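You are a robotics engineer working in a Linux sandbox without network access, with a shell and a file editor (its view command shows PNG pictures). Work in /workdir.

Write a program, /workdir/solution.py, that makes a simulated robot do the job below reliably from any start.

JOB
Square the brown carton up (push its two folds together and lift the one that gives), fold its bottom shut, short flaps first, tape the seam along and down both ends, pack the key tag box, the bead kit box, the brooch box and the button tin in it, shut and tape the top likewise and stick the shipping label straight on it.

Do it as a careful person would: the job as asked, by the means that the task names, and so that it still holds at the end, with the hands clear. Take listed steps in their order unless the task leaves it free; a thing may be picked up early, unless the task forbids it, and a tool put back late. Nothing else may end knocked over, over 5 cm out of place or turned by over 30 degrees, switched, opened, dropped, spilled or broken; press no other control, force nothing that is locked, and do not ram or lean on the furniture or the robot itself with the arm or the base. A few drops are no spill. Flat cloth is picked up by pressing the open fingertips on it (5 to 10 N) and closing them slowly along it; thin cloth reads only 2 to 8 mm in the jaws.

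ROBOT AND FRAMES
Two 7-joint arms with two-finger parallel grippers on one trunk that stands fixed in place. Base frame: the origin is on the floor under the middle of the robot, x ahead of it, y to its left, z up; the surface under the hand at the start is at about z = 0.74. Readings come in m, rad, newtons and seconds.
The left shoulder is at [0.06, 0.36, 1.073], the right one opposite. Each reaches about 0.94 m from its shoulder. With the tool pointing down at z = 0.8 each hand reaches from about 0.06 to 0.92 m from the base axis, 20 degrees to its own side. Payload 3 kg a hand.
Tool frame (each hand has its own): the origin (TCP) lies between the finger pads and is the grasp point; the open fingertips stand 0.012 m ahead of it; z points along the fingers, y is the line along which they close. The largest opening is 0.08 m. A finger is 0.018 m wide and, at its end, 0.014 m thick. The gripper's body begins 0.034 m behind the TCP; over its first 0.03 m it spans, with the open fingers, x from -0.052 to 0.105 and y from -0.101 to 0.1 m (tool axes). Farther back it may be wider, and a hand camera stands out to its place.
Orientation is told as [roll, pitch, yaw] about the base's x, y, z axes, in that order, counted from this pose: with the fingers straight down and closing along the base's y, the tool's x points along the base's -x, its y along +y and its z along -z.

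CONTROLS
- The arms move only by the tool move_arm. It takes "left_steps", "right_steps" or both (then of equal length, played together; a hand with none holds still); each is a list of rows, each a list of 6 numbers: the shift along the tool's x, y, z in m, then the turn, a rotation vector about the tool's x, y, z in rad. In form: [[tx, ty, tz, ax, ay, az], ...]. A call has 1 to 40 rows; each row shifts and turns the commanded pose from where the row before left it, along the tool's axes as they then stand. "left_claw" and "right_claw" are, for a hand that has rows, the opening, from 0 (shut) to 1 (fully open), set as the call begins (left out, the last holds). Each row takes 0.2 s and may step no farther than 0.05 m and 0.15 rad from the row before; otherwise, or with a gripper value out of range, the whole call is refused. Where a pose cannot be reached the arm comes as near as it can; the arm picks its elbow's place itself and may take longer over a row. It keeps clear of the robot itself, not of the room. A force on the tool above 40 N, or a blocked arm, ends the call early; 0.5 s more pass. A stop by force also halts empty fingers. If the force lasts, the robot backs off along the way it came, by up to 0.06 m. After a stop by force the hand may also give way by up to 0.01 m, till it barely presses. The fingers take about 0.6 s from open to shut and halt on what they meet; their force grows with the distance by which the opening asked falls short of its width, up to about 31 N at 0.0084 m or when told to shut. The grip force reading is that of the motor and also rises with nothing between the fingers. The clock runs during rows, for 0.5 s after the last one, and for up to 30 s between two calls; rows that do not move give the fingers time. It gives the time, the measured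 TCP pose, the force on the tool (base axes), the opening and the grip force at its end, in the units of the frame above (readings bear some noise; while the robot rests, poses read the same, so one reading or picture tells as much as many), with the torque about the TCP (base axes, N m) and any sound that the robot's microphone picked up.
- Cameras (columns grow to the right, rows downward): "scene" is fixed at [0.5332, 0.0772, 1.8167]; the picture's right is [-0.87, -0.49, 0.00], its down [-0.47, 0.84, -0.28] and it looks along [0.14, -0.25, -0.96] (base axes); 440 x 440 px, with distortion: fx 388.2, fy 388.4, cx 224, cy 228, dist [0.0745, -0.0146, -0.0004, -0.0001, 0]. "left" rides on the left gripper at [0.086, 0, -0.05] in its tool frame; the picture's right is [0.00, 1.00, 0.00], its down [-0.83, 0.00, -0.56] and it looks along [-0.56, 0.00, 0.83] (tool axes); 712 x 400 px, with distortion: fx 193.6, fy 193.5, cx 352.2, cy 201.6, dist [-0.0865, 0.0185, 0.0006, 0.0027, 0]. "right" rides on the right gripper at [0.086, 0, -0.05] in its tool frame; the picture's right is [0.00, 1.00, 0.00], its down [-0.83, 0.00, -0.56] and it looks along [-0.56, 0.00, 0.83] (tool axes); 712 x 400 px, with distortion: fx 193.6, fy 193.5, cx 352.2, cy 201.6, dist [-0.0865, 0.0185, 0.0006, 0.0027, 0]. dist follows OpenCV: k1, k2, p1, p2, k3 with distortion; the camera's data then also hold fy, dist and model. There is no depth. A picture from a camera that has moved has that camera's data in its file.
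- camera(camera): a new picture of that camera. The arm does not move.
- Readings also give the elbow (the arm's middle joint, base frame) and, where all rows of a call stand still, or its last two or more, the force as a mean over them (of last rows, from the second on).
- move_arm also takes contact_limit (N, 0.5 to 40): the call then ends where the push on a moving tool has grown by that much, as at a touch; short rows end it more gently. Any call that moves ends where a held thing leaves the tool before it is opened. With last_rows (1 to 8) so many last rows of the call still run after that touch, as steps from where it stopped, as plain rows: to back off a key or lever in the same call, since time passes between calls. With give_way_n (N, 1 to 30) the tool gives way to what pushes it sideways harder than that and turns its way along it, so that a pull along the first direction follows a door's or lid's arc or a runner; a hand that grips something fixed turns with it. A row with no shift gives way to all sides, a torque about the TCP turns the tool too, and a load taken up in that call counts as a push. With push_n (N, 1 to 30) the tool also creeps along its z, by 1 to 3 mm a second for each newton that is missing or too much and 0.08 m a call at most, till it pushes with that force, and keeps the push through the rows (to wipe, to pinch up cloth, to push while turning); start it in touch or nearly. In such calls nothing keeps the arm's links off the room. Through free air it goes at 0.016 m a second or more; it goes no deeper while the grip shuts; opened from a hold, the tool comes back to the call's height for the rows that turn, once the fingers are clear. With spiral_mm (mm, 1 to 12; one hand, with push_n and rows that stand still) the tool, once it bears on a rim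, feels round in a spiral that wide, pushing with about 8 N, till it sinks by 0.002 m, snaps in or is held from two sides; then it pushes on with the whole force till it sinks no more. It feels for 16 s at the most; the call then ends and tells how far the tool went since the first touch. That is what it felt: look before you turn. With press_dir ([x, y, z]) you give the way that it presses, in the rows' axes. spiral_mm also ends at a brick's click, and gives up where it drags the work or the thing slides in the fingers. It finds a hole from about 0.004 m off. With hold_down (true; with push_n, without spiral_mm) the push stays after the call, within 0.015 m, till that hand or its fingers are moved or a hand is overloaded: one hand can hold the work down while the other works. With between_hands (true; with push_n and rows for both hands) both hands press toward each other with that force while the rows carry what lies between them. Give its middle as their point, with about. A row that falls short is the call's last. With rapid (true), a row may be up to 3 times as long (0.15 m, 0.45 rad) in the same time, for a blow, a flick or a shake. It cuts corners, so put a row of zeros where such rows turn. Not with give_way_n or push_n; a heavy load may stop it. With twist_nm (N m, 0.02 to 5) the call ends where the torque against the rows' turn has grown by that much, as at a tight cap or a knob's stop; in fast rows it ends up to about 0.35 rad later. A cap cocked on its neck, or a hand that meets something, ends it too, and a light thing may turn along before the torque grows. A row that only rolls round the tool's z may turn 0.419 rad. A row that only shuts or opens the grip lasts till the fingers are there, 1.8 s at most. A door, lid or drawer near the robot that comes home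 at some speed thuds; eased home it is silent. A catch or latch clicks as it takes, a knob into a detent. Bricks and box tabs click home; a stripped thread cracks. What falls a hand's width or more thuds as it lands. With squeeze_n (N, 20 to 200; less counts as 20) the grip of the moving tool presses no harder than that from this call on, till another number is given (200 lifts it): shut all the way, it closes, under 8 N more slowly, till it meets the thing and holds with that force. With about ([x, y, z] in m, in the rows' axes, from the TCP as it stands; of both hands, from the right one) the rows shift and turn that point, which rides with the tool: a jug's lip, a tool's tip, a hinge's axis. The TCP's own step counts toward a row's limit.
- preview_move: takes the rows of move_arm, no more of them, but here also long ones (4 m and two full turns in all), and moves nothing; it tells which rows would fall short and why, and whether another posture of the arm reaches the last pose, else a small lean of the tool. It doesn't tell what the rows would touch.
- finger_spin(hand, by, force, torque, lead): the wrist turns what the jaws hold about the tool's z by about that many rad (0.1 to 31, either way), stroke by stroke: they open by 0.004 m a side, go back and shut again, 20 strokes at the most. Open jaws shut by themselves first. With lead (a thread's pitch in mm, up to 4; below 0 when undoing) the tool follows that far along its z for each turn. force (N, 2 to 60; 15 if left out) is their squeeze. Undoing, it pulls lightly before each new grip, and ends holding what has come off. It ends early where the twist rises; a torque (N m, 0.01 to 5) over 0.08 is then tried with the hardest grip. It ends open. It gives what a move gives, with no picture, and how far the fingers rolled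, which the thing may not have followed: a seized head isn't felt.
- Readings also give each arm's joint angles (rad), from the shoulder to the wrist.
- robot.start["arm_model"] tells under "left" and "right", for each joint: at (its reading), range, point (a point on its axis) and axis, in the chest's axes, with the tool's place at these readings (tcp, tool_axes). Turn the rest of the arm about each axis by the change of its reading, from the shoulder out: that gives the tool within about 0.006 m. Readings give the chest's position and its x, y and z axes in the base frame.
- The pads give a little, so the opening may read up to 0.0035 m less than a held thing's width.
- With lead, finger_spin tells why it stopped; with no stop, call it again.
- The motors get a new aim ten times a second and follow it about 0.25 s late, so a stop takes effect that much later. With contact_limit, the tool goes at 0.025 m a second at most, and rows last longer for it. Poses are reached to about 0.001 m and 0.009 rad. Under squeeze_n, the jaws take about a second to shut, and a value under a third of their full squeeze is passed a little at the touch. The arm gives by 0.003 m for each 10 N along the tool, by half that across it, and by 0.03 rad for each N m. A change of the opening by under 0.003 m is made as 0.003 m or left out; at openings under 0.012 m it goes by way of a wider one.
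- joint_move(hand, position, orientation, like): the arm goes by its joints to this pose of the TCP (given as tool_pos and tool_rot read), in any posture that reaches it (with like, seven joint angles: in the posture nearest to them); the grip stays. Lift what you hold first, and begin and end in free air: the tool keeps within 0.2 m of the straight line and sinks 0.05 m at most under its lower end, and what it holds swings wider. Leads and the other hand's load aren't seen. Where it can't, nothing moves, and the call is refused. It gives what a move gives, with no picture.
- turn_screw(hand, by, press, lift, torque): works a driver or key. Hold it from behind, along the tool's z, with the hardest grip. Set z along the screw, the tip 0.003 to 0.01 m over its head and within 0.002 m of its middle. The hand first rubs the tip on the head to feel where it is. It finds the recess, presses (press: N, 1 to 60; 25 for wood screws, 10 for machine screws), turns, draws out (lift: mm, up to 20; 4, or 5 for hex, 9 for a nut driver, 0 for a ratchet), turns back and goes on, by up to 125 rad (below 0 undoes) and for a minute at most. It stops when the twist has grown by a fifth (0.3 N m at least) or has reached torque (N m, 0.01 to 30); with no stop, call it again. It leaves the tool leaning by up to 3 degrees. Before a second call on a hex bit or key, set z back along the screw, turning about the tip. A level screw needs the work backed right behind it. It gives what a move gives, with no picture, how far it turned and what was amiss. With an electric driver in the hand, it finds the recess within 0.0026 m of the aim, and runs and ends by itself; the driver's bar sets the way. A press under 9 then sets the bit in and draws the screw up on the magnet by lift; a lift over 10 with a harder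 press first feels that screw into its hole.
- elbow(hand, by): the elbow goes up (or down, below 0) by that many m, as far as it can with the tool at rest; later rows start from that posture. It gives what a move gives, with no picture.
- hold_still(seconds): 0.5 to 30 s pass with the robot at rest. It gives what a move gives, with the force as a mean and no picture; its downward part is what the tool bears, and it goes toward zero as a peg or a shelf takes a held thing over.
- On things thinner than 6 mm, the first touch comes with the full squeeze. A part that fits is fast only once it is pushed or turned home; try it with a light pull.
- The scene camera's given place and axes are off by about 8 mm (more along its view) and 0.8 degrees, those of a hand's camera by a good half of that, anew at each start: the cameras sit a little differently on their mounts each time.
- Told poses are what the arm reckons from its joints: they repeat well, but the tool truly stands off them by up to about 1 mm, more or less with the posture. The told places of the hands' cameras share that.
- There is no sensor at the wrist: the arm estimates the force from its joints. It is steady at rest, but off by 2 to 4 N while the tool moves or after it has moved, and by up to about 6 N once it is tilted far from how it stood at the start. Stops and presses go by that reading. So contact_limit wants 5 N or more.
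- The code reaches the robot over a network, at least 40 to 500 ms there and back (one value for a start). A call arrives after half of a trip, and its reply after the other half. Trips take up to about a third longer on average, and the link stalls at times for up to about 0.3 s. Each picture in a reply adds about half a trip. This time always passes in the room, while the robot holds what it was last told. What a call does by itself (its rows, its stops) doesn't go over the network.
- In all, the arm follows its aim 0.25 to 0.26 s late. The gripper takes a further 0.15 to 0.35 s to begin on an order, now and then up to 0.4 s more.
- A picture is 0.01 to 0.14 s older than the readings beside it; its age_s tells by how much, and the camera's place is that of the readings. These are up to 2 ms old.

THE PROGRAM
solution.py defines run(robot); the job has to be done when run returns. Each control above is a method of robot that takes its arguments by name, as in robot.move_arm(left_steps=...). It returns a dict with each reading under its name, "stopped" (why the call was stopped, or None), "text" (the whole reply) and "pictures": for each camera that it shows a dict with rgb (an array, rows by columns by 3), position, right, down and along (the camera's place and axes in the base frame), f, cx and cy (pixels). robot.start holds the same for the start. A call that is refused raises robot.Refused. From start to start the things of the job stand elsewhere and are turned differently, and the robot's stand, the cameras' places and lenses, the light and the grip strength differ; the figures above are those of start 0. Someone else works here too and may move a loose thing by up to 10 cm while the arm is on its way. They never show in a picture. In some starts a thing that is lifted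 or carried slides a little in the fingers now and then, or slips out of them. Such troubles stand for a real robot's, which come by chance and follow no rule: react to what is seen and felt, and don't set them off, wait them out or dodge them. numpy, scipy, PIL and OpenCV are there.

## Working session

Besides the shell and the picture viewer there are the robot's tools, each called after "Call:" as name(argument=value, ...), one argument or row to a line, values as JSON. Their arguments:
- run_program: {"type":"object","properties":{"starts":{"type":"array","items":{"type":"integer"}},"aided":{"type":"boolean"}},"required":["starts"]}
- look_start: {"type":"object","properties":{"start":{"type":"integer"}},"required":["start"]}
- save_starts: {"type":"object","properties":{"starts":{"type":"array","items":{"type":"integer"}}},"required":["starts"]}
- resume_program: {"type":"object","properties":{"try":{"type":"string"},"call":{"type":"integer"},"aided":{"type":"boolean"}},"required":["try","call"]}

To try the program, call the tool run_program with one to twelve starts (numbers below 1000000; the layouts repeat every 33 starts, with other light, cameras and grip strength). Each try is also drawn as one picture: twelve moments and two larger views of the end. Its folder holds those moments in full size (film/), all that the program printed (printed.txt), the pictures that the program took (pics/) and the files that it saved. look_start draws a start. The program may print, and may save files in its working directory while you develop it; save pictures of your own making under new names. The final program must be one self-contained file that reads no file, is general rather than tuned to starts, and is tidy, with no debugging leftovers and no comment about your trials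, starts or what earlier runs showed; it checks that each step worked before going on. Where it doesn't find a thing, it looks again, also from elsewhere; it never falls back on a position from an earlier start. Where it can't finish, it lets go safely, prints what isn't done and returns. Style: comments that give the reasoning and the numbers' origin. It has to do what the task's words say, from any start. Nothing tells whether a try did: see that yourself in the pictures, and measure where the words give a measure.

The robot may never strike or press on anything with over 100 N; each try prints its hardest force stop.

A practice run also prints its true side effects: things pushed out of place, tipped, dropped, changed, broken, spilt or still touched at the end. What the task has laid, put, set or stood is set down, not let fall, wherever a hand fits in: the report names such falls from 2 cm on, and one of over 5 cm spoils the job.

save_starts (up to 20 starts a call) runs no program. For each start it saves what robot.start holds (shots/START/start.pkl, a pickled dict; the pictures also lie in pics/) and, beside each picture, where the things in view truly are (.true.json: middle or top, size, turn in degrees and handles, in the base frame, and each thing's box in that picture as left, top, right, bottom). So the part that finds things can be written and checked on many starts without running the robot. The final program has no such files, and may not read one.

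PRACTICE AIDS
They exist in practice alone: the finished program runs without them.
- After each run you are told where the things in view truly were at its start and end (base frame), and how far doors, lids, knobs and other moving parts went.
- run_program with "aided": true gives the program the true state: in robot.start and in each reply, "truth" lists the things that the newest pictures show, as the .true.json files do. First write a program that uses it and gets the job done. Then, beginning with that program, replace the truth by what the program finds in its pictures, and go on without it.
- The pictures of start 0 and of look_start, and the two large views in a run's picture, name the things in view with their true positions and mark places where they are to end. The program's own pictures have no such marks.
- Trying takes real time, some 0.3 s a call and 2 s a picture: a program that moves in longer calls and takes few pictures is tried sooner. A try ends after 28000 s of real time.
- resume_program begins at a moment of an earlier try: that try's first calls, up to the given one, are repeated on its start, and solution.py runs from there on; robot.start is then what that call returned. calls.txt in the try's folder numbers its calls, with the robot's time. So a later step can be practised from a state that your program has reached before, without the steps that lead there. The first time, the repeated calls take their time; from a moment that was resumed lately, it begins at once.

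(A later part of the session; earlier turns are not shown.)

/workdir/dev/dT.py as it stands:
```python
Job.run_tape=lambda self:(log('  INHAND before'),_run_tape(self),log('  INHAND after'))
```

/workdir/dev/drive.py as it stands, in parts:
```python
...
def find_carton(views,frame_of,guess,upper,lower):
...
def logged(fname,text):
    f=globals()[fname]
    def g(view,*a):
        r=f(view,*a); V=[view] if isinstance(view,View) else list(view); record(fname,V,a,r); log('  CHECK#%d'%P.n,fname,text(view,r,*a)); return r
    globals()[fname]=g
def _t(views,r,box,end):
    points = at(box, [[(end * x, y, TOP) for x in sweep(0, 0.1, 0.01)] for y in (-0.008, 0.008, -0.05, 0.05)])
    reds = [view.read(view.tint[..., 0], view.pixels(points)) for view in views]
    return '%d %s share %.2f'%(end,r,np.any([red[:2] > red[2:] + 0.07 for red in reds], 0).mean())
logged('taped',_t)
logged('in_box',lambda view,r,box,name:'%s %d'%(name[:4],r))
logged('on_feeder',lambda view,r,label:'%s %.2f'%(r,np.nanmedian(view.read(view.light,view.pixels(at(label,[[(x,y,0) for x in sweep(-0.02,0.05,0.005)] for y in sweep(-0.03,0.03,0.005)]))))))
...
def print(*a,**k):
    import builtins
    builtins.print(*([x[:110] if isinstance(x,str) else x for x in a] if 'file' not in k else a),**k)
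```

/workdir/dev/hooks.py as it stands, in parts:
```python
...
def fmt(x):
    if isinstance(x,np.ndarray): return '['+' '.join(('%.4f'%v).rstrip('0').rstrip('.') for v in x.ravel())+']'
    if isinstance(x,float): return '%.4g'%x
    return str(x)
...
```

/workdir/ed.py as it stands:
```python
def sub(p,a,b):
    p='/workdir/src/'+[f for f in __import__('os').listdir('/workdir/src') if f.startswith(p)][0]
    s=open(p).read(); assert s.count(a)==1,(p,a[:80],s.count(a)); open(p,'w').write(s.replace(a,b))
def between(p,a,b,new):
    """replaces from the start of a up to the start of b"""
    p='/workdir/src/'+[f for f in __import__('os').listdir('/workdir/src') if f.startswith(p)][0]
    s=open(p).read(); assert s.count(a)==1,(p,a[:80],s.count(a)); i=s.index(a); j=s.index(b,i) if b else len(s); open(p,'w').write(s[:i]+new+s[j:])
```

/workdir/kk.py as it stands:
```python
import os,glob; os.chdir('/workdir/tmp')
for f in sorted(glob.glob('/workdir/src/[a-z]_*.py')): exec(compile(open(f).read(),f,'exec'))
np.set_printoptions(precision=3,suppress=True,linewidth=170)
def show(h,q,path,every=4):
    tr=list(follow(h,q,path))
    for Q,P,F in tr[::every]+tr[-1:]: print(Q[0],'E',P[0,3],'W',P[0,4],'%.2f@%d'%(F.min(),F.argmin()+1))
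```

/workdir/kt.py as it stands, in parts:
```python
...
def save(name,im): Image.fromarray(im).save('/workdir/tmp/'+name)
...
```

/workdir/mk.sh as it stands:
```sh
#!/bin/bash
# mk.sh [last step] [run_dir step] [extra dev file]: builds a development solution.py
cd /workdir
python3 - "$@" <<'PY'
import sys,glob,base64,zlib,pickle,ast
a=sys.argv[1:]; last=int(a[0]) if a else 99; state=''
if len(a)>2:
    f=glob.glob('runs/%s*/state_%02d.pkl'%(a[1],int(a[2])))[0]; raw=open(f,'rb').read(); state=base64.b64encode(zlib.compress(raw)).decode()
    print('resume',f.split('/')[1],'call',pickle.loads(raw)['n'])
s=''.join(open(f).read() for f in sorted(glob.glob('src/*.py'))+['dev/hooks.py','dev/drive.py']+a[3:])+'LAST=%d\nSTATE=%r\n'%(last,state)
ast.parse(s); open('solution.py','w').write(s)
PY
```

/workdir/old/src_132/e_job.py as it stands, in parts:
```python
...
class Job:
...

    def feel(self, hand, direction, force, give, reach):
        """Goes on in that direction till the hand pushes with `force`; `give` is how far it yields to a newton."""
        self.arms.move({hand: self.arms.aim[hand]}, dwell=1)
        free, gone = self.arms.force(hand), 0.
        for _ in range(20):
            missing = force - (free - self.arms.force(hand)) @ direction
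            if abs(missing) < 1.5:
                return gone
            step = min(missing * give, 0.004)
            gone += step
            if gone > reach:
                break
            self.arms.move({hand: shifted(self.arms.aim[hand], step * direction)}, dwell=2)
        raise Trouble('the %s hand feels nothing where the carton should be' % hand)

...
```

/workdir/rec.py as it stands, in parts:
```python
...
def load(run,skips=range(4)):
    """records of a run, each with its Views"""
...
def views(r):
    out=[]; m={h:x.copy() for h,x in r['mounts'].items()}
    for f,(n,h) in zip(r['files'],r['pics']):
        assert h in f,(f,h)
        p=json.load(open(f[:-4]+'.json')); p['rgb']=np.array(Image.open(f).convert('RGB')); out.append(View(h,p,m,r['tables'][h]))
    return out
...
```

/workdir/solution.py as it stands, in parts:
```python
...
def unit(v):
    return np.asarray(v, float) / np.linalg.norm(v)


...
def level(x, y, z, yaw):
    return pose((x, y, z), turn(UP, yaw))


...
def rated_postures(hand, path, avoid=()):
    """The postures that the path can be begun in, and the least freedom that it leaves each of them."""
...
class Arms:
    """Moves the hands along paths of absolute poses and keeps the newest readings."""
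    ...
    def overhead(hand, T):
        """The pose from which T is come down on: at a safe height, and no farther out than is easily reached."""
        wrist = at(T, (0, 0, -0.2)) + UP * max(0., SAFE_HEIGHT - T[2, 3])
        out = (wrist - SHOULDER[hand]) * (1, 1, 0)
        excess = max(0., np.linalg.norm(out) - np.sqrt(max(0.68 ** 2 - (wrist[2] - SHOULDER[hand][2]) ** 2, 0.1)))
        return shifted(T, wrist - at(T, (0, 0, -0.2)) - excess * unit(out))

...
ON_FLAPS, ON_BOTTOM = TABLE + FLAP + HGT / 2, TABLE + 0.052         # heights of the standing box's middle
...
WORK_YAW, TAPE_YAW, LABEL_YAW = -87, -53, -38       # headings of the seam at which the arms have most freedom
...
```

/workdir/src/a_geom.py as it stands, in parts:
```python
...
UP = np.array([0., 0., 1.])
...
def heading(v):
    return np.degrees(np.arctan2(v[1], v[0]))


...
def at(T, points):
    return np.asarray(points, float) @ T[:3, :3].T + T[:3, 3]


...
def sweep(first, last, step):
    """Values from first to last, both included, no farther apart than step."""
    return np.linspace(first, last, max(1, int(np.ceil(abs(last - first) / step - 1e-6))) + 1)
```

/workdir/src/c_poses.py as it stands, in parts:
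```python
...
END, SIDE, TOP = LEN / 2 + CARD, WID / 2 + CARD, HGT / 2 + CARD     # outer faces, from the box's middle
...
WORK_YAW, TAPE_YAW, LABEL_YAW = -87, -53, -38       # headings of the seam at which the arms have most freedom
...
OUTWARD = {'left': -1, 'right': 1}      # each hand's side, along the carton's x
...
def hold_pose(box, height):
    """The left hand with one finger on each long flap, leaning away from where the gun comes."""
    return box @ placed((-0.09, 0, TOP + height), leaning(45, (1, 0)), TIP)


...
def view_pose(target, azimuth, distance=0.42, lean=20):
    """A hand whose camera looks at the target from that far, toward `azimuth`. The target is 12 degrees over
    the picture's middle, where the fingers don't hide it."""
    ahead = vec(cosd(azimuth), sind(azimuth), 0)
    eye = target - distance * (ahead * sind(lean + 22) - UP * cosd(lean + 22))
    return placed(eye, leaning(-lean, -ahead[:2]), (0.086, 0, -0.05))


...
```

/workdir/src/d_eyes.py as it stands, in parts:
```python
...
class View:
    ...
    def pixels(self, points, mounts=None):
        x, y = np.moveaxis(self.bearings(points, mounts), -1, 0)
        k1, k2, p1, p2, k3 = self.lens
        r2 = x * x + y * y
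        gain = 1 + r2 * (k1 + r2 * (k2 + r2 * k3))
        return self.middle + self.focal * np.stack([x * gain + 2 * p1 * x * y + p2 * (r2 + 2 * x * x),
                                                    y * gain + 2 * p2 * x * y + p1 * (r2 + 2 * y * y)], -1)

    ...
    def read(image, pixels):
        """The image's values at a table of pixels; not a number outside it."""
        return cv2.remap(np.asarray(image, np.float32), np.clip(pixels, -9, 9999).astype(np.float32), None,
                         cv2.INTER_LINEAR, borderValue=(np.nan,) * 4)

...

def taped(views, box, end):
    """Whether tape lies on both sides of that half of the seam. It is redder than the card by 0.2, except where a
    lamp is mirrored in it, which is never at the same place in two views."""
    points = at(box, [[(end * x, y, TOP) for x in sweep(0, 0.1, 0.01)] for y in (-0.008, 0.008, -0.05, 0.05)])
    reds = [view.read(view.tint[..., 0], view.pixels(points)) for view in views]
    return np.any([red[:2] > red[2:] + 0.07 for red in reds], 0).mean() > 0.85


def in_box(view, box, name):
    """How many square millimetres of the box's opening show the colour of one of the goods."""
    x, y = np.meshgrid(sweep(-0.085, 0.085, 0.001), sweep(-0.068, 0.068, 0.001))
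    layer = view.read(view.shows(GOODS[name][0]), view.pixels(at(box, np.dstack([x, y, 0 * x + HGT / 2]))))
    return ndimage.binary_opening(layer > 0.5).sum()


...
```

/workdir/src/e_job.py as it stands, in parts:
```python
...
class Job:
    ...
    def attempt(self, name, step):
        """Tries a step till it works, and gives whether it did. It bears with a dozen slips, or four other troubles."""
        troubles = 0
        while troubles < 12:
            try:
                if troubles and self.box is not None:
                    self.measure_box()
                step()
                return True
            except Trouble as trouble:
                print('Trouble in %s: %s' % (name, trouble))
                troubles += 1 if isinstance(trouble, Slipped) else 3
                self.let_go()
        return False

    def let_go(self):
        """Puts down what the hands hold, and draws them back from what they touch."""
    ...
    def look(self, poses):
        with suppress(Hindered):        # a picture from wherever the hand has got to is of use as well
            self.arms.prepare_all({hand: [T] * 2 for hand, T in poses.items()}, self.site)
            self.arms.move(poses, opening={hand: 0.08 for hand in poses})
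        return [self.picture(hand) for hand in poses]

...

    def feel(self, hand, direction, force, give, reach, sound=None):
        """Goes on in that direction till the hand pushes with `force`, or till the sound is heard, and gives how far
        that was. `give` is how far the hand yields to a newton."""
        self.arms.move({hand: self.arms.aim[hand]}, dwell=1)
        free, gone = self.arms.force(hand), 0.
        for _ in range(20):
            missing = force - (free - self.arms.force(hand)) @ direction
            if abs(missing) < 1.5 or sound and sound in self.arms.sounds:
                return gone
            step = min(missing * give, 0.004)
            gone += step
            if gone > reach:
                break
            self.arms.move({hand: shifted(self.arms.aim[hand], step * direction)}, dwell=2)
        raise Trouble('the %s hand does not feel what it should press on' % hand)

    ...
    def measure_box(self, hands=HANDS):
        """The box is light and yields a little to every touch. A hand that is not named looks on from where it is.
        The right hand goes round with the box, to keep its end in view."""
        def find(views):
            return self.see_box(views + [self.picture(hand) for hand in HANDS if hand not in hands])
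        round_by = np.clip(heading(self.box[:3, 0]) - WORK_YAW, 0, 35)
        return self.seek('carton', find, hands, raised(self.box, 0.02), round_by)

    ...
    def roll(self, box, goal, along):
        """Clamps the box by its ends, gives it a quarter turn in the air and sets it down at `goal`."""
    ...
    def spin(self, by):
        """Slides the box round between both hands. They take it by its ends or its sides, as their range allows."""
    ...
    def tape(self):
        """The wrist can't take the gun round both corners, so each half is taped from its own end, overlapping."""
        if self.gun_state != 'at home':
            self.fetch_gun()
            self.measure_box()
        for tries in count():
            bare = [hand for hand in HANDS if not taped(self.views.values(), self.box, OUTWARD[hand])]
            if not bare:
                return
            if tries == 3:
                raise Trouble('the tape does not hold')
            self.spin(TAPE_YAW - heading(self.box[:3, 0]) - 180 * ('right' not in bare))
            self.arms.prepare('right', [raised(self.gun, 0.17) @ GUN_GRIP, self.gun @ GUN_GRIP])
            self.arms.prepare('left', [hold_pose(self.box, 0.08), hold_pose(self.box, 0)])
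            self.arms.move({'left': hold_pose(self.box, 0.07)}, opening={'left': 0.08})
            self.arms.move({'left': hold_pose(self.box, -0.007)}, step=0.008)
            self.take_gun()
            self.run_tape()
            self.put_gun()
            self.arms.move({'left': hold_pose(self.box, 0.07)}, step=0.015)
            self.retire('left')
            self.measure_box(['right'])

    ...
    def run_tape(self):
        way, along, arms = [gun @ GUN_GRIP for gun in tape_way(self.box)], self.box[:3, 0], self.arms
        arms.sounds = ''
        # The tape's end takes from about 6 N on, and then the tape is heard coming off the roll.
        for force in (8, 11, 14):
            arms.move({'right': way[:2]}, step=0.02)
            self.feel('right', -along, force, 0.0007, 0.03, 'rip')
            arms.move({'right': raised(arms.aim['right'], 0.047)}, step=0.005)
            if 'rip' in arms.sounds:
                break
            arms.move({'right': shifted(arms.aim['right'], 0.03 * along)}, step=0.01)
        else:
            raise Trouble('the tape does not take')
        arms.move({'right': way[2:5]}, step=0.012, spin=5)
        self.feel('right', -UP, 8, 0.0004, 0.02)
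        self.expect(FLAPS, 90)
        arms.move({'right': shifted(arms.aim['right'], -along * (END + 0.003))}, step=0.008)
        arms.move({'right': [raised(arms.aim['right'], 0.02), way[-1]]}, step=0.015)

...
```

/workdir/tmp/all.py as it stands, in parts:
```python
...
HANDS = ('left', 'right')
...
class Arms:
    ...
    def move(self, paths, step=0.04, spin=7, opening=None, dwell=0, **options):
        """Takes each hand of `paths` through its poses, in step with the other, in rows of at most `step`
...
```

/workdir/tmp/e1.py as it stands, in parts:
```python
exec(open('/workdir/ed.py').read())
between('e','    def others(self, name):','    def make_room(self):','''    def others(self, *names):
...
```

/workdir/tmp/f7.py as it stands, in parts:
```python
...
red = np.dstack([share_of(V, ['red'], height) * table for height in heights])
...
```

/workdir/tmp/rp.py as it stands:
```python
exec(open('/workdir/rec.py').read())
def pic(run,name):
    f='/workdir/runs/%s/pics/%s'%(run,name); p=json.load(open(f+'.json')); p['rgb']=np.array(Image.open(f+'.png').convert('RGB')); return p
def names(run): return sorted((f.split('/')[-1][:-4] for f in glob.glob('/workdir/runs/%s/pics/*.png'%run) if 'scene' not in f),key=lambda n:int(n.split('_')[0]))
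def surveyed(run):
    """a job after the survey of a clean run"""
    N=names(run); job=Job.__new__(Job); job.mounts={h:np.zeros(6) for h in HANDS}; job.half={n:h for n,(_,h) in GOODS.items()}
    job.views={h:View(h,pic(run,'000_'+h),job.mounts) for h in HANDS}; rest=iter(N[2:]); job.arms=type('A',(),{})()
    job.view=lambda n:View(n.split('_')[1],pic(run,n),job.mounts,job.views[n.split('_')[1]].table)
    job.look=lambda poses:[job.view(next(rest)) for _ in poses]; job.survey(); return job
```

```bash
cd /workdir; python3 - <<'E'
exec(open('/workdir/ed.py').read())
sub('e','''    def feel(self, hand, direction, force, give, reach, sound=None):
        """Goes on in that direction till the hand pushes with `force`, or till the sound is heard, and gives how far
        that was. `give` is how far the hand yields to a newton."""''','''    def feel(self, hand, direction, force, give, reach):
        """Goes on in that direction till the hand pushes with `force`, and gives how far that was. `give` is how
        far the hand yields to a newton."""''')
sub('e','''            if abs(missing) < 1.5 or sound and sound in self.arms.sounds:''','''            if abs(missing) < 1.5:''')
sub('e','''            self.measure_box()
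        for tries in count():
            bare = [hand for hand in HANDS if not taped(self.views.values(), self.box, OUTWARD[hand])]
            if not bare:
                return
            if tries == 3:
''','''            self.measure_box()
        self.spin(TAPE_YAW - heading(self.box[:3, 0]))
        for tries in count():
            self.look({hand: view_pose(at(self.box, (OUTWARD[hand] * END, 0, TOP)), azimuth)
                       for hand, azimuth in zip(HANDS, (-55, 90))})
            bare = [hand for hand in HANDS if not taped(self.views, hand, self.box)]
            if not bare:
                return
            if tries == 4:
''')
sub('e','''            self.arms.move({'left': hold_pose(self.box, -0.007)}, step=0.008)
''','''            self.arms.move({'left': hold_pose(self.box, 0.004)}, step=0.008)
            self.feel('left', -UP, 17, 0.0004, 0.02)        # about twice what the roller will push the box with
''')
sub('e','''        arms.sounds = ''
        # The tape's end takes from about 6 N on, and then the tape is heard coming off the roll.
        for force in (8, 11, 14):
            arms.move({'right': way[:2]}, step=0.02)
            self.feel('right', -along, force, 0.0007, 0.03, 'rip')
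            arms.move''','''        # The tape's end holds from about 6 N on, and then the tape is heard coming off the roll on the way up.
        for force in (9, 11, 14):
            arms.move({'right': way[:2]}, step=0.02)
            self.feel('right', -along, force, 0.0007, 0.03)
            arms.sounds = ''
            arms.move''')
between('d','def taped(views, box, end):','def in_box(','''def tape_on(views, box, line):
    """The share of a line on the box, given by x and z, that has tape on both sides. Tape is redder than the card
    by 0.2, except where a lamp is mirrored in it, which is never at the same place in two views."""
    points = at(box, [[(x, y, z) for x, z in line] for y in (-0.008, 0.008, -0.05, 0.05)])
    reds = [view.read(view.tint[..., 0], view.pixels(points)) for view in views]
    return np.any([red[:2] > red[2:] + 0.07 for red in reds], 0).mean()


def taped(views, hand, box):
    """Whether tape lies on that hand's half of the seam, and 4 cm down the end wall, which only that hand sees."""
    end = OUTWARD[hand]
    return min(tape_on(views.values(), box, [(end * x, TOP) for x in sweep(0, 0.1, 0.01)]),
               tape_on([views[hand]], box, [(end * END, TOP - down) for down in sweep(0.012, 0.04, 0.004)])) > 0.85


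''')
s=open('dev/hooks.py').read()
a=s.index('def _t(views,r,box,end):'); b=s.index("logged('in_box'")
s=s[:a]+'''def _t(views,r,box,line):
    points = at(box, [[(x, y, z) for x, z in line] for y in (-0.008, 0.008, -0.05, 0.05)])
    reds = [view.read(view.tint[..., 0], view.pixels(points)) for view in views]
    d=np.nanmax([red[:2]-red[2:] for red in reds],0)
    return '%s %+d share %.2f diff %s'%('seam' if len(reds)>1 else 'wall',np.sign(line[-1][0]),r,fmt(np.round(d.mean(0),2)))
logged('tape_on',_t)
'''+s[b:]
open('dev/hooks.py','w').write(s)
E
grep -n "sounds" src/*.py; sed -n '/    def tape(self)/,/    def ways_to_tape/p' src/e_job.py; grep -n "taped\|sound" tmp/world.py | head; python3 - <<'E'
import pickle,shutil
S=pickle.load(open('/workdir/runs/141_start108/state_10.pkl','rb')); print(S['n'],S['step']); S['step']=9
pickle.dump(S,open('/workdir/runs/141_start108/state_19.pkl','wb'))
E
./mk.sh 10 141_start108 19 dev/dT.py
```

```text
src/b_arm.py:120:        self.robot, self.now, self.fixtures, self.sounds = robot, robot.start, [], ''
src/b_arm.py:167:        self.sounds += ''.join(line for line in self.now['text'].splitlines() if line.startswith('heard'))
src/e_job.py:714:            arms.sounds = ''
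src/e_job.py:716:            if 'rip' in arms.sounds:
    def tape(self):
        """The wrist can't take the gun round both corners, so each half is taped from its own end, overlapping."""
        if self.gun_state != 'at home':
            self.fetch_gun()
            self.measure_box()
        self.spin(TAPE_YAW - heading(self.box[:3, 0]))
        for tries in count():
            self.look({hand: view_pose(at(self.box, (OUTWARD[hand] * END, 0, TOP)), azimuth)
                       for hand, azimuth in zip(HANDS, (-55, 90))})
            bare = [hand for hand in HANDS if not taped(self.views, hand, self.box)]
            if not bare:
                return
            if tries == 4:
                raise Trouble('the tape does not hold')
            self.spin(TAPE_YAW - heading(self.box[:3, 0]) - 180 * ('right' not in bare))
            self.arms.prepare('right', [raised(self.gun, 0.17) @ GUN_GRIP, self.gun @ GUN_GRIP])
            self.arms.prepare('left', [hold_pose(self.box, 0.08), hold_pose(self.box, 0)])
            self.arms.move({'left': hold_pose(self.box, 0.07)}, opening={'left': 0.08})
            self.arms.move({'left': hold_pose(self.box, 0.004)}, step=0.008)
            self.feel('left', -UP, 17, 0.0004, 0.02)        # about twice what the roller will push the box with
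            self.take_gun()
            self.run_tape()
            self.put_gun()
            self.arms.move({'left': hold_pose(self.box, 0.07)}, step=0.015)
            self.retire('left')
            self.measure_box(['right'])

    def ways_to_tape(self, gun):
37:    global JOB,find_good,find_gun,find_label,taped,in_box,on_feeder,find_stuck_label
48:    def feel(hand,direction,force,give,reach,sound=None): job.arms.move({hand:shifted(job.arms.aim[hand],0.008*direction)}); return 0.008
51:    taped=lambda v,b,end:st['runs']>=2 or st['runs']==1 and end>0
741 10
resume 141_start108 call 741Traceback (most recent call last):
  File "<stdin>", line 56, in <module>
ValueError: substring not found
```

```bash
cd /workdir; grep -n "def tape_on\|def taped" src/d_eyes.py; grep -n "def _t(\|logged(" dev/*.py | cut -c1-100
```

```text
415:def tape_on(views, box, line):
423:def taped(views, hand, box):
dev/drive.py:82:def logged(fname,text):
dev/drive.py:87:def _t(views,r,box,end):
dev/drive.py:91:logged('taped',_t)
dev/drive.py:92:logged('in_box',lambda view,r,box,name:'%s %d'%(name[:4],r))
dev/drive.py:93:logged('on_feeder',lambda view,r,label:'%s %.2f'%(r,np.nanmedian(view.read(view.ligh
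dev/drive.py:94:logged('find_stuck_label',lambda V,r,goal:'NONE s%.2f'%SUP[0] if r is None else 'off
```

```bash
cd /workdir; python3 - <<'E'
s=open('dev/drive.py').read()
a=s.index('def _t(views,r,box,end):'); b=s.index("logged('in_box'")
s=s[:a]+'''def _t(views,r,box,line):
    points = at(box, [[(x, y, z) for x, z in line] for y in (-0.008, 0.008, -0.05, 0.05)])
    reds = [view.read(view.tint[..., 0], view.pixels(points)) for view in views]
    d=np.nanmax([red[:2]-red[2:] for red in reds],0)
    return '%s %+d share %.2f diff %s'%('seam' if len(reds)>1 else 'wall',np.sign(line[-1][0]),r,fmt(np.round(d.mean(0).astype(float),2)))
logged('tape_on',_t)
'''+s[b:]
open('dev/drive.py','w').write(s)
s=open('tmp/world.py').read().replace("taped=lambda v,b,end:st['runs']>=2 or st['runs']==1 and end>0","taped=lambda v,hand,b:st['runs']>=2 or st['runs']==1 and hand=='right'")
open('tmp/world.py','w').write(s)
E
sed -n 35,75p tmp/world.py | cut -c1-220; ./mk.sh 10 141_start108 19 dev/dT.py
```

```text
        return s.reply()
def play(layout,first=1,last=10,seed=0,verbose=False):
    global JOB,find_good,find_gun,find_label,taped,in_box,on_feeder,find_stuck_label
    rng=np.random.default_rng(seed*100+layout)
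    S=pickle.load(open('/workdir/runs/%s/state_01.pkl'%HAVE[layout],'rb'))
    job=JOB=Job.__new__(Job); job.__dict__.update(dict(leaflet=[],former=[],inside={},gun_state="at home",missed=[],handled=None,half={n:h for n,(_,h) in GOODS.items()})); job.__dict__.update(S['job'])
    def jog(T,d,a): return level(*(T[:2,3]+rng.normal(0,d,2)),T[2,3],heading(T[:3,0])+rng.normal(0,a)) if T[2,2]>0.9 else T
    if seed:
        job.goods={n:jog(p,0.002,2) for n,p in job.goods.items()}; job.label=jog(job.label,0.002,1); job.gun=jog(job.gun,0.002,1); job.flat=jog(job.flat,0.002,1)
    R=job.robot=World(S['now'],S['aim'],verbose); R.held={}; R.hits=[]; R.picking=None; job.arms=Arms(R); job.arms.fixtures=job.fixtures0=job.fixtures()
    job.picture=lambda hand:None; job.views={}; job.see_flat=lambda v:job.flat; st=dict(runs=0,put=set(),aside=[])
    def see_box(v): job.box=jog(job.box,0.003*bool(seed),1.5*bool(seed)); return job.box
    job.see_box=see_box; job.settle=lambda:setattr(job,"handled",None)
    def feel(hand,direction,force,give,reach,sound=None): job.arms.move({hand:shifted(job.arms.aim[hand],0.008*direction)}); return 0.008
    job.feel=feel; cnt=count(); f0=job.arms.force; job.arms.force=lambda h:vec(0,0,10*next(cnt)) if where().startswith('stroke') else f0(h)
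    find_good=lambda v,t,n,h:job.goods[n]; find_gun=lambda v,t:job.gun; find_label=lambda v,t:job.label; on_feeder=lambda *a:False; find_stuck_label=lambda v,g:g
    taped=lambda v,hand,b:st['runs']>=2 or st['runs']==1 and hand=='right'
    in_box=lambda v,b,n:1000*(n in st['put'])
    def wrapped(name,before=None,after=None):
        f=getattr(job,name)
        def g(*a,**k):
            if before: before(*a)
            r=f(*a,**k)
            if after: after(*a)
            return r
        setattr(job,name,g)
    wrapped('run_tape',after=lambda:st.update(runs=st['runs']+1)); wrapped('tape',before=lambda:st.update(runs=0))
    wrapped('pick',before=lambda n,*a:setattr(R,'picking',n)); wrapped('put_in',after=lambda n,*a:st['put'].add(n))
    wrapped('put_aside',after=lambda n,*a:(st['aside'].append('%s(%.2f,%.2f)'%(n[:3],*job.goods[n][:2,3])),setattr(R,'picking',None)))
    out=[]; t0=time.time(); site=job.site
    for k,(name,step) in enumerate(job.steps()):
        if k<first or k>last: continue
        R.picking=None
        try: step()
        except Trouble as e: out.append('FAILED %s: %s'%(name,e)); break
        if k==first: site=job.site
    flags={}
    def flag(key,v): flags[key]=min(flags.get(key,9),v)
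    for n,tag,what,worst,free in R.notes:
        if worst[0]<(0.02 if 'lay_label' not in tag else -0.011): flag('%s gap %s/%s'%(tag if what=='move' else 'joint',*worst[1:]),worst[0])
        for h,(f,i) in free.items():
resume 141_start108 call 741
```

Call:
resume_program(
  try="141_start108",
  call=741,
)

```text
start 108: the program ran to its end; ended at 1802 s after 58 calls; force stops 0; side effects: none; picture: runs/142_start108/film.png
truly, at the start (base frame, m): brown carton middle [0.622, -0.173, 0.742], turned 17.0 degrees; key tag box middle [0.607, 0.346, 0.754], turned -96.0 degrees; brown carton inside top [0.635, -0.215, 0.818], turned 17.0 degrees; bead kit box middle [0.54, 0.166, 0.757], turned 138.0 degrees; brooch box middle [0.694, 0.132, 0.756], turned 110.0 degrees; button tin middle [0.498, -0.017, 0.754], turned 19.0 degrees; shipping label middle [0.781, 0.131, 0.815], turned -94.0 degrees; brown carton left wall middle [0.589, -0.183, 0.748], turned to 2.0 degrees (shut 90.0, open 0.0); brown carton left bottom flap middle [0.613, -0.264, 0.748], turned to 0.0 degrees (shut 90.0, open 0.0); brown carton left top flap middle [0.564, -0.101, 0.748], turned to 0.0 degrees (shut 90.0, open 0.0); brown carton front bottom flap middle [0.648, -0.258, 0.742], turned to 0.0 degrees (shut 90.0, open 0.0); brown carton front top flap middle [0.597, -0.088, 0.742], turned to 0.0 degrees (shut 90.0, open 0.0); label feeder middle [0.807, 0.129, 0.777], turned -94.0 degrees; red tape gun middle [0.641, -0.468, 0.769], turned 16.0 degrees; brown carton back wall middle [0.766, -0.13, 0.751], turned to 178.0 degrees (shut 90.0, open 0.0); brown carton back bottom flap middle [0.791, -0.215, 0.751], turned to 0.0 degrees (shut 90.0, open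 0.0)
truly, at the end (base frame, m): brown carton middle [0.627, -0.077, 0.792], turned -38.0 degrees; shipping label middle [0.554, -0.16, 0.845], turned -129.0 degrees
truly, parts that move: brown carton left wall turns from 90 (shut) to 0 (open) degrees: 2 at the start, 2 to 135 on the way, 89.8 at the end; brown carton left bottom flap turns from 90 (shut) to 0 (open) degrees: 0 at the start, -0.1 to 161.3 on the way, 89.7 at the end; brown carton left top flap turns from 90 (shut) to 0 (open) degrees: 0 at the start, 0 to 147.2 on the way, 89.9 at the end; brown carton front bottom flap turns from 90 (shut) to 0 (open) degrees: 0 at the start, 0 to 90.3 on the way, 90 at the end; brown carton front top flap turns from 90 (shut) to 0 (open) degrees: 0 at the start, -127.1 to 90.3 on the way, 90.2 at the end; brown carton back wall turns from 90 (shut) to 0 (open) degrees: 178 at the start, 45 to 178 on the way, 90.2 at the end; brown carton back bottom flap turns from 90 (shut) to 0 (open) degrees: 0 at the start, -0.8 to 90.3 on the way, 90 at the end; brown carton back top flap turns from 90 (shut) to 0 (open) degrees: 0 at the start, -1.2 to 90.3 on the way, 90.2 at the end
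```

```bash
cd /workdir; sed 's/ q\[[^]]*\]//g; s/ w0.0[0-9]*//g' runs/142_start108/log.txt | cut -c1-150 | head -60; ls runs/142_start108/pics | grep png | tr '\n' ' '
```

```text
STEP 9 taping the top call 743 t1691 site [0.58 -0.1]
#744 t1682  R [0.648 -0.378 1.14] F[-0.7 0.5 -0.6] 
#745 t1683  L [0.393 0.329 1.16] F[-0.6 0 -2.4] 
#746 t1685 joint_move L [0.409 0.138 1.14] F[0 -1.3 -1.2] 
#747 t1686  L [0.409 0.139 1.14] F[-0.3 -1.6 -0.9] R [0.648 -0.379 1.14] F[-0.1 0.5 -0.6] 
  CHECK#749 tape_on seam -1 share 1.00 diff [0.21 0.21 0.21 0.21 0.22 0.21 0.21 0.22 0.21 0.22 0.22]
  CHECK#749 tape_on wall -1 share 1.00 diff [0.2 0.2 0.2 0.19 0.19 0.2 0.2 0.19]
  CHECK#749 tape_on seam +1 share 1.00 diff [0.21 0.21 0.21 0.21 0.21 0.2 0.2 0.21 0.21 0.22 0.26]
  CHECK#749 tape_on wall +1 share 1.00 diff [0.16 0.16 0.15 0.15 0.14 0.14 0.15 0.15]
STEP 10 labelling call 749 t1686 site [0.58 -0.1]
#750 t1690  R [0.675 -0.237 1.101] F[0.5 1.5 -0.9] 
#751 t1691  L [0.482 0.032 1.1] F[-0.4 -0.6 -2.2] 
#752 t1694  L [0.5 0.008 0.892] F[0.4 -1.1 0] R [0.658 -0.211 0.907] F[0.4 0.3 -1.2] 
#753 t1696  L [0.5 0.008 0.823] F[1 -0.2 -1.5] R [0.658 -0.21 0.837] F[-0.3 0.1 -1] 
#754 t1698  L [0.506 -0.001 0.822] F[-7.5 12.5 0] R [0.652 -0.205 0.838] F[7.8 -11.2 -0.7] 
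#755 t1700  L [0.48 -0.064 0.822] F[-12.6 9.2 -0.7] R [0.676 -0.218 0.838] F[12 -8.1 -0.8] 
#756 t1701  L [0.473 -0.056 0.822] F[0.5 -1.2 -1.9] R [0.683 -0.223 0.837] F[0.6 0.9 -0.6] 
#757 t1703  L [0.469 -0.053 0.892] F[0.6 -0.7 -0.6] R [0.688 -0.227 0.907] F[-0.9 1.4 -1.5] 
#758 t1706  R [0.581 -0.324 1.107] F[0.1 0.2 0.1] 
#759 t1708  L [0.475 0.009 1.107] F[2 -1.8 -0.9] 
#760 t1710  L [0.475 0.009 1.106] F[1.3 -1.7 -2] R [0.58 -0.324 1.107] F[-1.4 -0.7 0.5] 
  SEE#762 box at [0.583 -0.139 -39.029] skew -2 flaps [87 85 89 90] s0.72
#763 t1711  R [0.58 -0.324 1.107] F[-1.3 -0.7 0.5] 
#764 t1716 joint_move R [0.396 -0.57 1.16] F[0.2 1 -1] 
#765 t1717  R [0.396 -0.57 1.16] F[0.2 1 -0.9] 
#766 t1720  L [0.684 0.138 1.1] F[-0.9 -1.7 -2.2] 
#767 t1722  L [0.684 0.138 0.952] F[-0.2 -1.8 -1.1] 
  SEE#768 label at [0.782 0.133 -4.678] s0.91
#769 t1724  L [0.684 0.14 0.873] F[-1.2 -1.4 0] 
#770 t1728  L [0.739 0.136 0.838] F[-4.5 -0.8 -2.4] 
#771 t1729  L [0.74 0.136 0.838] F[-1 -1.5 -2.3] 
#772 t1734  L [0.754 0.135 0.962] F[-1.7 -0.8 -2.8] 
  CHECK#773 on_feeder False 0.41
#774 t1740  L [0.553 -0.156 0.937] F[-1.5 -1.3 -0.3] 
#775 t1745  L [0.529 -0.137 0.874] F[1.1 0 -0.8] 
#776 t1746  R [0.396 -0.57 1.16] F[0 2 0.3] 
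#777 t1751 joint_move R [0.65 -0.265 1.1] F[0.7 1.2 -0.7] 
#778 t1753  R [0.683 -0.262 0.921] F[0.6 0.8 0.4] 
#779 t1756  R [0.59 -0.187 0.865] F[0.7 0.3 -0.3] 
#780 t1758  R [0.59 -0.187 0.865] F[0.7 0.3 -0.3] 
#781 t1759  R [0.59 -0.187 0.863] F[0.7 0.6 -0.2] 
#782 t1760  R [0.59 -0.188 0.861] F[0.5 0.4 -0.1] 
#783 t1761  R [0.59 -0.188 0.859] F[-1.1 -0.4 6] 
#784 t1762  L [0.528 -0.137 0.874] F[-0.4 -1.1 -1] 
#785 t1765  L [0.502 -0.116 0.876] F[-0.1 -0.6 -1.4] 
#786 t1768  L [0.44 -0.066 0.955] F[-1.1 -1.5 -2.9] 
#787 t1769  L [0.441 -0.065 1.1] F[0.6 -0.7 -2.7] 
#788 t1775 joint_move L [0.395 0.29 1.16] F[0.8 -0.5 -0.8] 
#789 t1777  L [0.395 0.29 1.16] F[0.8 -0.7 -1.6] 
#790 t1785  R [0.535 -0.143 0.859] F[0.1 0.7 6.6] 
#791 t1789  R [0.522 -0.132 0.873] F[-0.8 1.6 -0.4] 
#792 t1791  R [0.522 -0.132 1.101] F[-0.4 1 -1.3] 
#793 t1793 joint_move R [0.583 -0.322 1.107] F[-0.6 1.3 0.2] 
#794 t1794  R [0.583 -0.322 1.106] F[-0.3 0.7 0] 
  SEE#796 box at [0.58 -0.139 -38.802] skew -2 flaps [86 88 88 89] s0.74
  CHECK#796 find_stuck_label off [-0.007 -0.002] 0.1 s0.79
#797 t1796  R [0.583 -0.322 1.106] F[-0.3 0.7 0.1] 
#798 t1801 joint_move R [0.395 -0.57 1.16] F[0 0.7 0.5] 
#799 t1802  R [0.395 -0.57 1.16] F[0 0.6 0.4] 
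DONE t1802
805_left.png 806_left.png 807_right.png 812_left.png 813_right.png 825_left.png 826_right.png 832_left.png 837_left.png 860_right.png 861_left.png 
```

```bash
cd /workdir; python3 - <<'E'
from PIL import Image
o=Image.new('RGB',(1500,500))
o.paste(Image.open('runs/142_start108/pics/806_left.png').rotate(180).crop((276,150,436,310)).resize((500,500),Image.LANCZOS),(0,0))
o.paste(Image.open('runs/142_start108/pics/807_right.png').rotate(180).crop((256,150,416,310)).resize((500,500),Image.LANCZOS),(500,0))
import glob
key=lambda f:int(f.split('/')[-1].split('_')[0]); P=sorted(glob.glob('runs/141_start108/pics/*_right.png'),key=key)
o.paste(Image.open(P[-1]).rotate(180).crop((350,250,430,330)).point(lambda v:min(255,int(v*1.6))).resize((500,500),Image.BICUBIC),(1000,0))
o.save('tmp/o.png')
E
```

```text
(no output)
```

View /workdir/tmp/o.png

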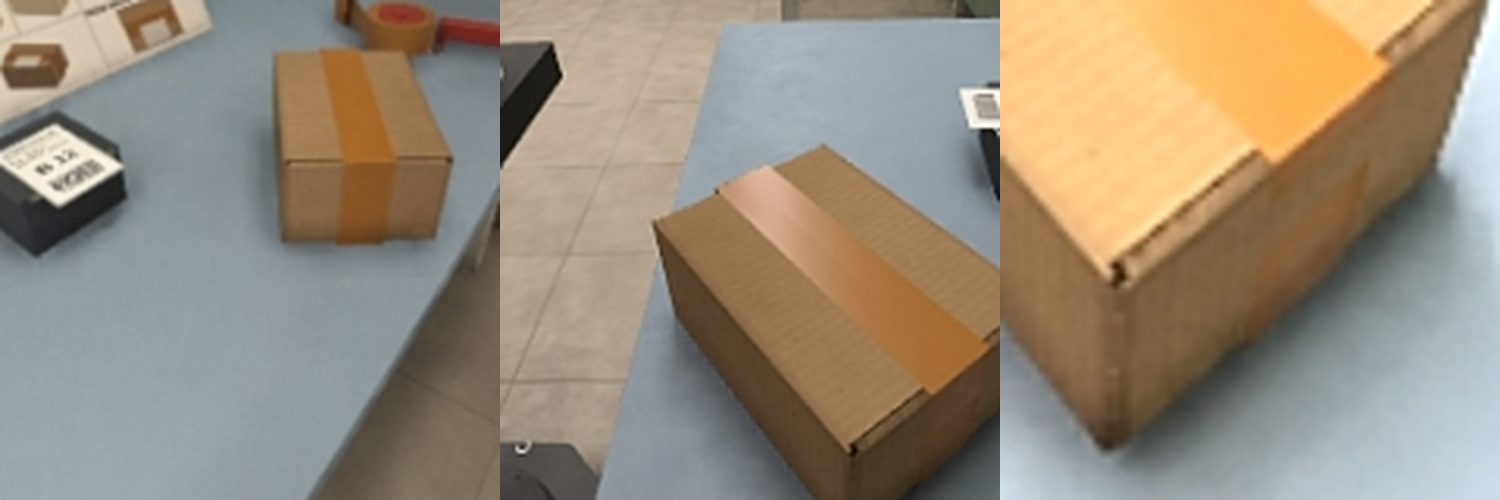

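```bash
cd /workdir; python3 - <<'E'
from PIL import Image
o=Image.new('RGB',(1500,500))
o.paste(Image.open('runs/142_start108/pics/812_left.png').rotate(180).crop((276,130,436,290)).resize((500,500),Image.LANCZOS),(0,0))
o.paste(Image.open('runs/142_start108/pics/813_right.png').rotate(180).crop((256,150,416,310)).resize((500,500),Image.LANCZOS),(500,0))
o.paste(Image.open('runs/142_start108/pics/807_right.png').rotate(180).crop((350,250,430,330)).point(lambda v:min(255,int(v*1.6))).resize((500,500),Image.BICUBIC),(1000,0))
o.save('tmp/o.png')
E
```

```text
(no output)
```

View /workdir/tmp/o.png

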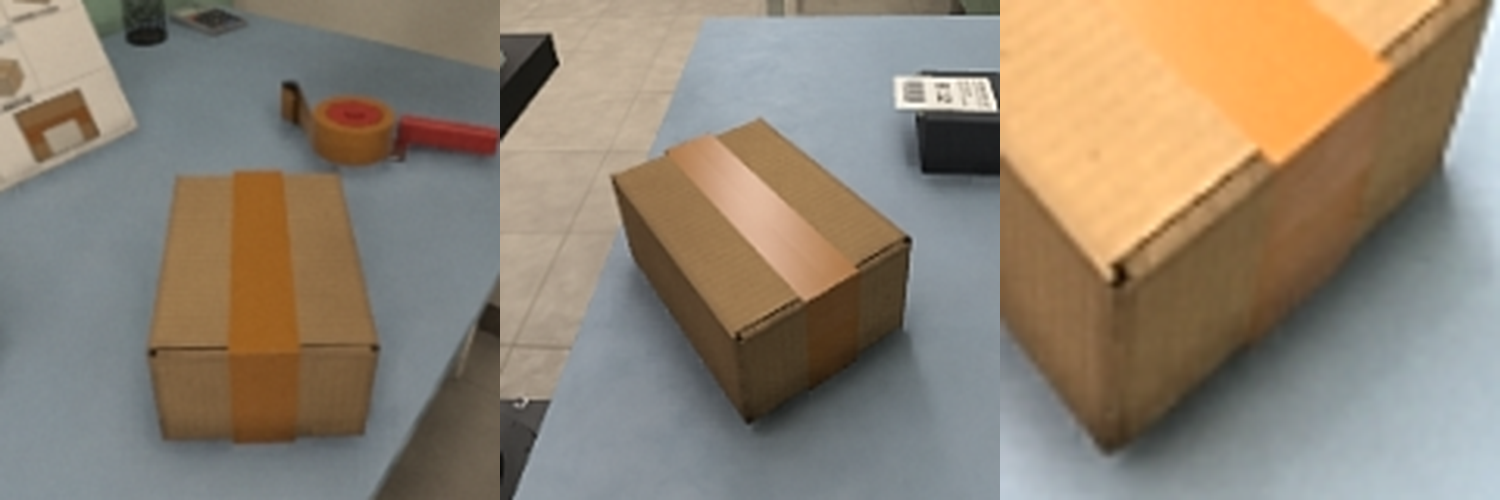

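```bash
cd /workdir; python3 - <<'E'
exec(open('/workdir/ed.py').read())
sub('d','''    points = at(box, [[(x, y, z) for x, z in line] for y in (-0.008, 0.008, -0.05, 0.05)])
    reds = [view.read(view.tint[..., 0], view.pixels(points)) for view in views]
''','''    points = at(box, [[(x, y + aside, z) for x, z in line] for y in (-0.009, 0.009, -0.05, 0.05)
                      for aside in sweep(-0.006, 0.006, 0.002)])       # bands, as a shaded wall is grainy
    reds = [view.read(view.tint[..., 0], view.pixels(points)).reshape(4, -1, len(line)).mean(1) for view in views]
''')
s=open('dev/drive.py').read()
s=s.replace('''    points = at(box, [[(x, y, z) for x, z in line] for y in (-0.008, 0.008, -0.05, 0.05)])
    reds = [view.read(view.tint[..., 0], view.pixels(points)) for view in views]
''','''    points = at(box, [[(x, y+a, z) for x, z in line] for y in (-0.009, 0.009, -0.05, 0.05) for a in sweep(-0.006,0.006,0.002)])
    reds = [view.read(view.tint[..., 0], view.pixels(points)).reshape(4,-1,len(line)).mean(1) for view in views]
''').replace("np.round(d.mean(0).astype(float),2)","np.round(d.min(0).astype(float),2)")
open('dev/drive.py','w').write(s)
E
cat src/*.py > solution.py; head -20 rec.py | cut -c1-200
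cat > tmp/walls.py <<'E'
exec(open('/workdir/tmp/rp.py').read())
from multiprocessing import Pool
def one(run):
    job=surveyed(run); N=names(run); out=run
    L=[n for n in N if 'left' in n][-1]; R=[n for n in N if 'right' in n][-1]
    V={'left':job.view(L),'right':job.view(R)}
    f=find_carton(list(V.values()),lambda b,s:b,level(0.58,-0.13,ON_BOTTOM,LABEL_YAW),[np.full(4,90.)],[90]*4)
    if f is None: return run+' no box'
    box=f[0]
    for h in HANDS:
        line=[(OUTWARD[h]*END,TOP-d) for d in sweep(0.012,0.04,0.004)]
        points = at(box, [[(x, y+a, z) for x, z in line] for y in (-0.009, 0.009, -0.05, 0.05) for a in sweep(-0.006,0.006,0.002)])
        red=V[h].read(V[h].tint[...,0],V[h].pixels(points)).reshape(4,-1,len(line)).mean(1); d=red[:2]-red[2:]
        out+='  %s share %.2f mean %.2f min %.2f max %.2f'%(h,tape_on([V[h]],box,line),d.mean(),d.min(),d.max())
    return out
runs=[d.split('/')[-1] for a in sys.argv[1:] for d in sorted(glob.glob('/workdir/runs/%s*'%a))]
with Pool(4) as p:
    for r in p.map(one,runs): print(r)
E
nproc; timeout 500 python3 tmp/walls.py 137_start101 137_start102 137_start103 138_start104 138_start106 138_start107 138_start108 140_ 2>&1 | tail -20
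```

```text
exec(open('/workdir/kk.py').read())
import pickle,sys,json,re
from PIL import Image
def load(run,skips=range(4)):
    """records of a run, each with its Views"""
    d=glob.glob('/workdir/runs/%s'%run)[0]; R=pickle.load(open(d+'/record.pkl','rb'))
    files=sorted(glob.glob(d+'/pics/*.png'),key=lambda f:int(f.split('/')[-1].split('_')[0]))
    later=[f for f in files if not f.split('/')[-1].startswith('000')]
    total=max(k for r in R for k in r['ordinals'])
    hands=[(k,p[1]) for r in R for p,k in zip(r['pics'],r['ordinals']) if p[0]]
    for skip in skips:
        if all(k+skip<len(later) and h in later[k+skip].split('/')[-1] for k,h in hands): break
    later=later[skip:]
    order=sorted({p for r in R for p in r['pics'] if p[0]})
    name={}
    for r in R:
        for p,k in zip(r['pics'],r.get('ordinals',[])): 
            if p[0]: name[p]=later[k]
    for k,p in enumerate(order): name.setdefault(p,later[k] if k<len(later) else None)
    cache={}
2
137_start101  left share 1.00 mean 0.23 min 0.21 max 0.25  right share 0.56 mean 0.09 min 0.04 max 0.16
137_start102  left share 1.00 mean 0.22 min 0.21 max 0.24  right share 0.31 mean 0.06 min 0.03 max 0.13
137_start103  left share 1.00 mean 0.20 min 0.19 max 0.22  right share 1.00 mean 0.10 min 0.08 max 0.14
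138_start104  left share 1.00 mean 0.23 min 0.22 max 0.24  right share 0.56 mean 0.12 min 0.03 max 0.21
138_start106  left share 1.00 mean 0.21 min 0.21 max 0.22  right share 0.38 mean 0.06 min 0.02 max 0.11
138_start107  left share 1.00 mean 0.21 min 0.21 max 0.22  right share 0.50 mean 0.07 min 0.05 max 0.10
138_start108  left share 0.00 mean 0.01 min -0.00 max 0.02  right share 0.50 mean 0.06 min 0.04 max 0.10
140_start109  left share 1.00 mean 0.23 min 0.22 max 0.24  right share 0.50 mean 0.07 min 0.05 max 0.11
140_start110  left share 1.00 mean 0.21 min 0.20 max 0.22  right share 0.56 mean 0.09 min 0.01 max 0.15
140_start111  left share 1.00 mean 0.23 min 0.23 max 0.24  right share 0.06 mean 0.03 min 0.00 max 0.08
140_start112  left share 0.00 mean -0.00 min -0.02 max 0.02  right share 0.19 mean 0.05 min 0.03 max 0.09
140_start113  left share 1.00 mean 0.23 min 0.22 max 0.25  right share 0.56 mean 0.08 min 0.05 max 0.10
```

```bash
cd /workdir; sed -n '/    def make_room/,/    def flat_way/p' src/e_job.py | head -30; grep -h "^STEP 5\|^STEP 9" runs/13*/log.txt | sed 's/.*site//' | sort | uniq -c; python3 - <<'E'
exec(open('/workdir/solution.py').read())
for az,lean,d in ((90,20,.42),(100,20,.42),(90,30,.42),(100,30,.42),(95,30,.45),(105,30,.42),(95,35,.45),(110,20,.42)):
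    out=[]
    for site in ((0.53,-0.11),(0.6,-0.11),(0.66,-0.15)):
        for z in (ON_BOTTOM,ON_FLAPS):
            box=level(*site,z,TAPE_YAW); t=at(box,(END,0,TOP)); T=view_pose(t,az,d,lean)
            e=rated_postures('right',[Arms.overhead('right',T),T,T])[1].max(initial=-9); out.append('%.2f'%e)
    box=level(0.6,-0.11,ON_BOTTOM,TAPE_YAW); t=at(box,(END,0,TOP)); T=view_pose(t,az,d,lean)
    print(az,lean,d,'cos %.2f'%(unit(at(T,(0.086,0,-0.05))-t+(0,0,0.026))@box[:3,0]),'tcp',np.round(T[:3,3],2),*out)
E
```

```text
    def make_room(self):
        work, taping = work_points(), gun_points(tape_way(level(0, 0, ON_BOTTOM, TAPE_YAW))[0]) - 0.1 * UP

        def drawback(site):
            # The carton must stand on the table, and the left hand reaches 0.77 m with the fingers down.
            lack = (self.front + 0.095 - site[0], np.linalg.norm(site - SHOULDER['left'][:2]) - 0.77,
                    0.012 - clearance(work + (*site, 0), self.fixtures()),
                    0.012 - clearance(taping + (*site, 0), self.leaflet))
            return 10 * np.maximum(lack, 0).sum() + np.linalg.norm(site - self.site)
        self.site = min((vec(x, y) for x in sweep(0.5, 0.7, 0.01) for y in sweep(-0.22, 0.02, 0.01)), key=drawback)
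        self.settle()
        moved = []
        for _ in range(10):
            way = self.flat_way(self.flat)
            self.needed = np.vstack([np.vstack([work, taping]) + (*self.site, 0)]
                                    + [flat_points(T) for T in densify(way, 0.03, 10)])
            in_the_way = [name for name, place in self.goods.items()
                          if name not in moved and clearance(self.needed, [(place, self.half[name])]) < 0.02]
            if in_the_way:
                in_the_way.sort(key=lambda name: -self.grasps(name)[0][0])
                self.retire('right')
                self.put_aside(*in_the_way)
                moved.append(in_the_way[0])
            elif distance(self.flat, way[-1]) > 0.015 or angle_between(self.flat, way[-1]) > 6:
                self.drag()
            else:
                return
        raise Trouble('the flat carton does not come to its place')

    def flat_way(self, flat):
      2  [0.52 -0.08]
      2  [0.54 -0.09]
      2  [0.54 -0.15]
      4  [0.55 -0.11]
      6  [0.56 -0.11]
      2  [0.57 -0.13]
      2  [0.59 -0.11]
      2  [0.6 -0.11]
      7  [0.62 -0.11]
90 20 0.42 cos 0.51 tcp [ 0.67 -0.38  1.14] 1.00 1.00 1.00 0.89 0.74 0.48
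100 20 0.42 cos 0.57 tcp [ 0.7  -0.38  1.14] 1.00 1.00 0.86 0.62 0.42 -0.41
90 30 0.42 cos 0.61 tcp [ 0.67 -0.43  1.1 ] 1.00 1.00 1.00 0.89 0.72 0.52
100 30 0.42 cos 0.68 tcp [ 0.71 -0.43  1.1 ] 1.00 0.98 0.77 0.59 0.23 -6.83
95 30 0.45 cos 0.64 tcp [ 0.69 -0.45  1.12] 1.00 1.00 0.85 0.66 0.36 -0.54
105 30 0.42 cos 0.70 tcp [ 0.73 -0.42  1.1 ] 1.00 0.83 0.62 0.37 -4.17 -9.00
95 35 0.45 cos 0.69 tcp [ 0.69 -0.48  1.1 ] 1.00 1.00 0.83 0.65 0.29 -1.46
110 20 0.42 cos 0.61 tcp [ 0.73 -0.37  1.14] 1.00 0.78 0.60 0.27 -2.50 -9.00
```

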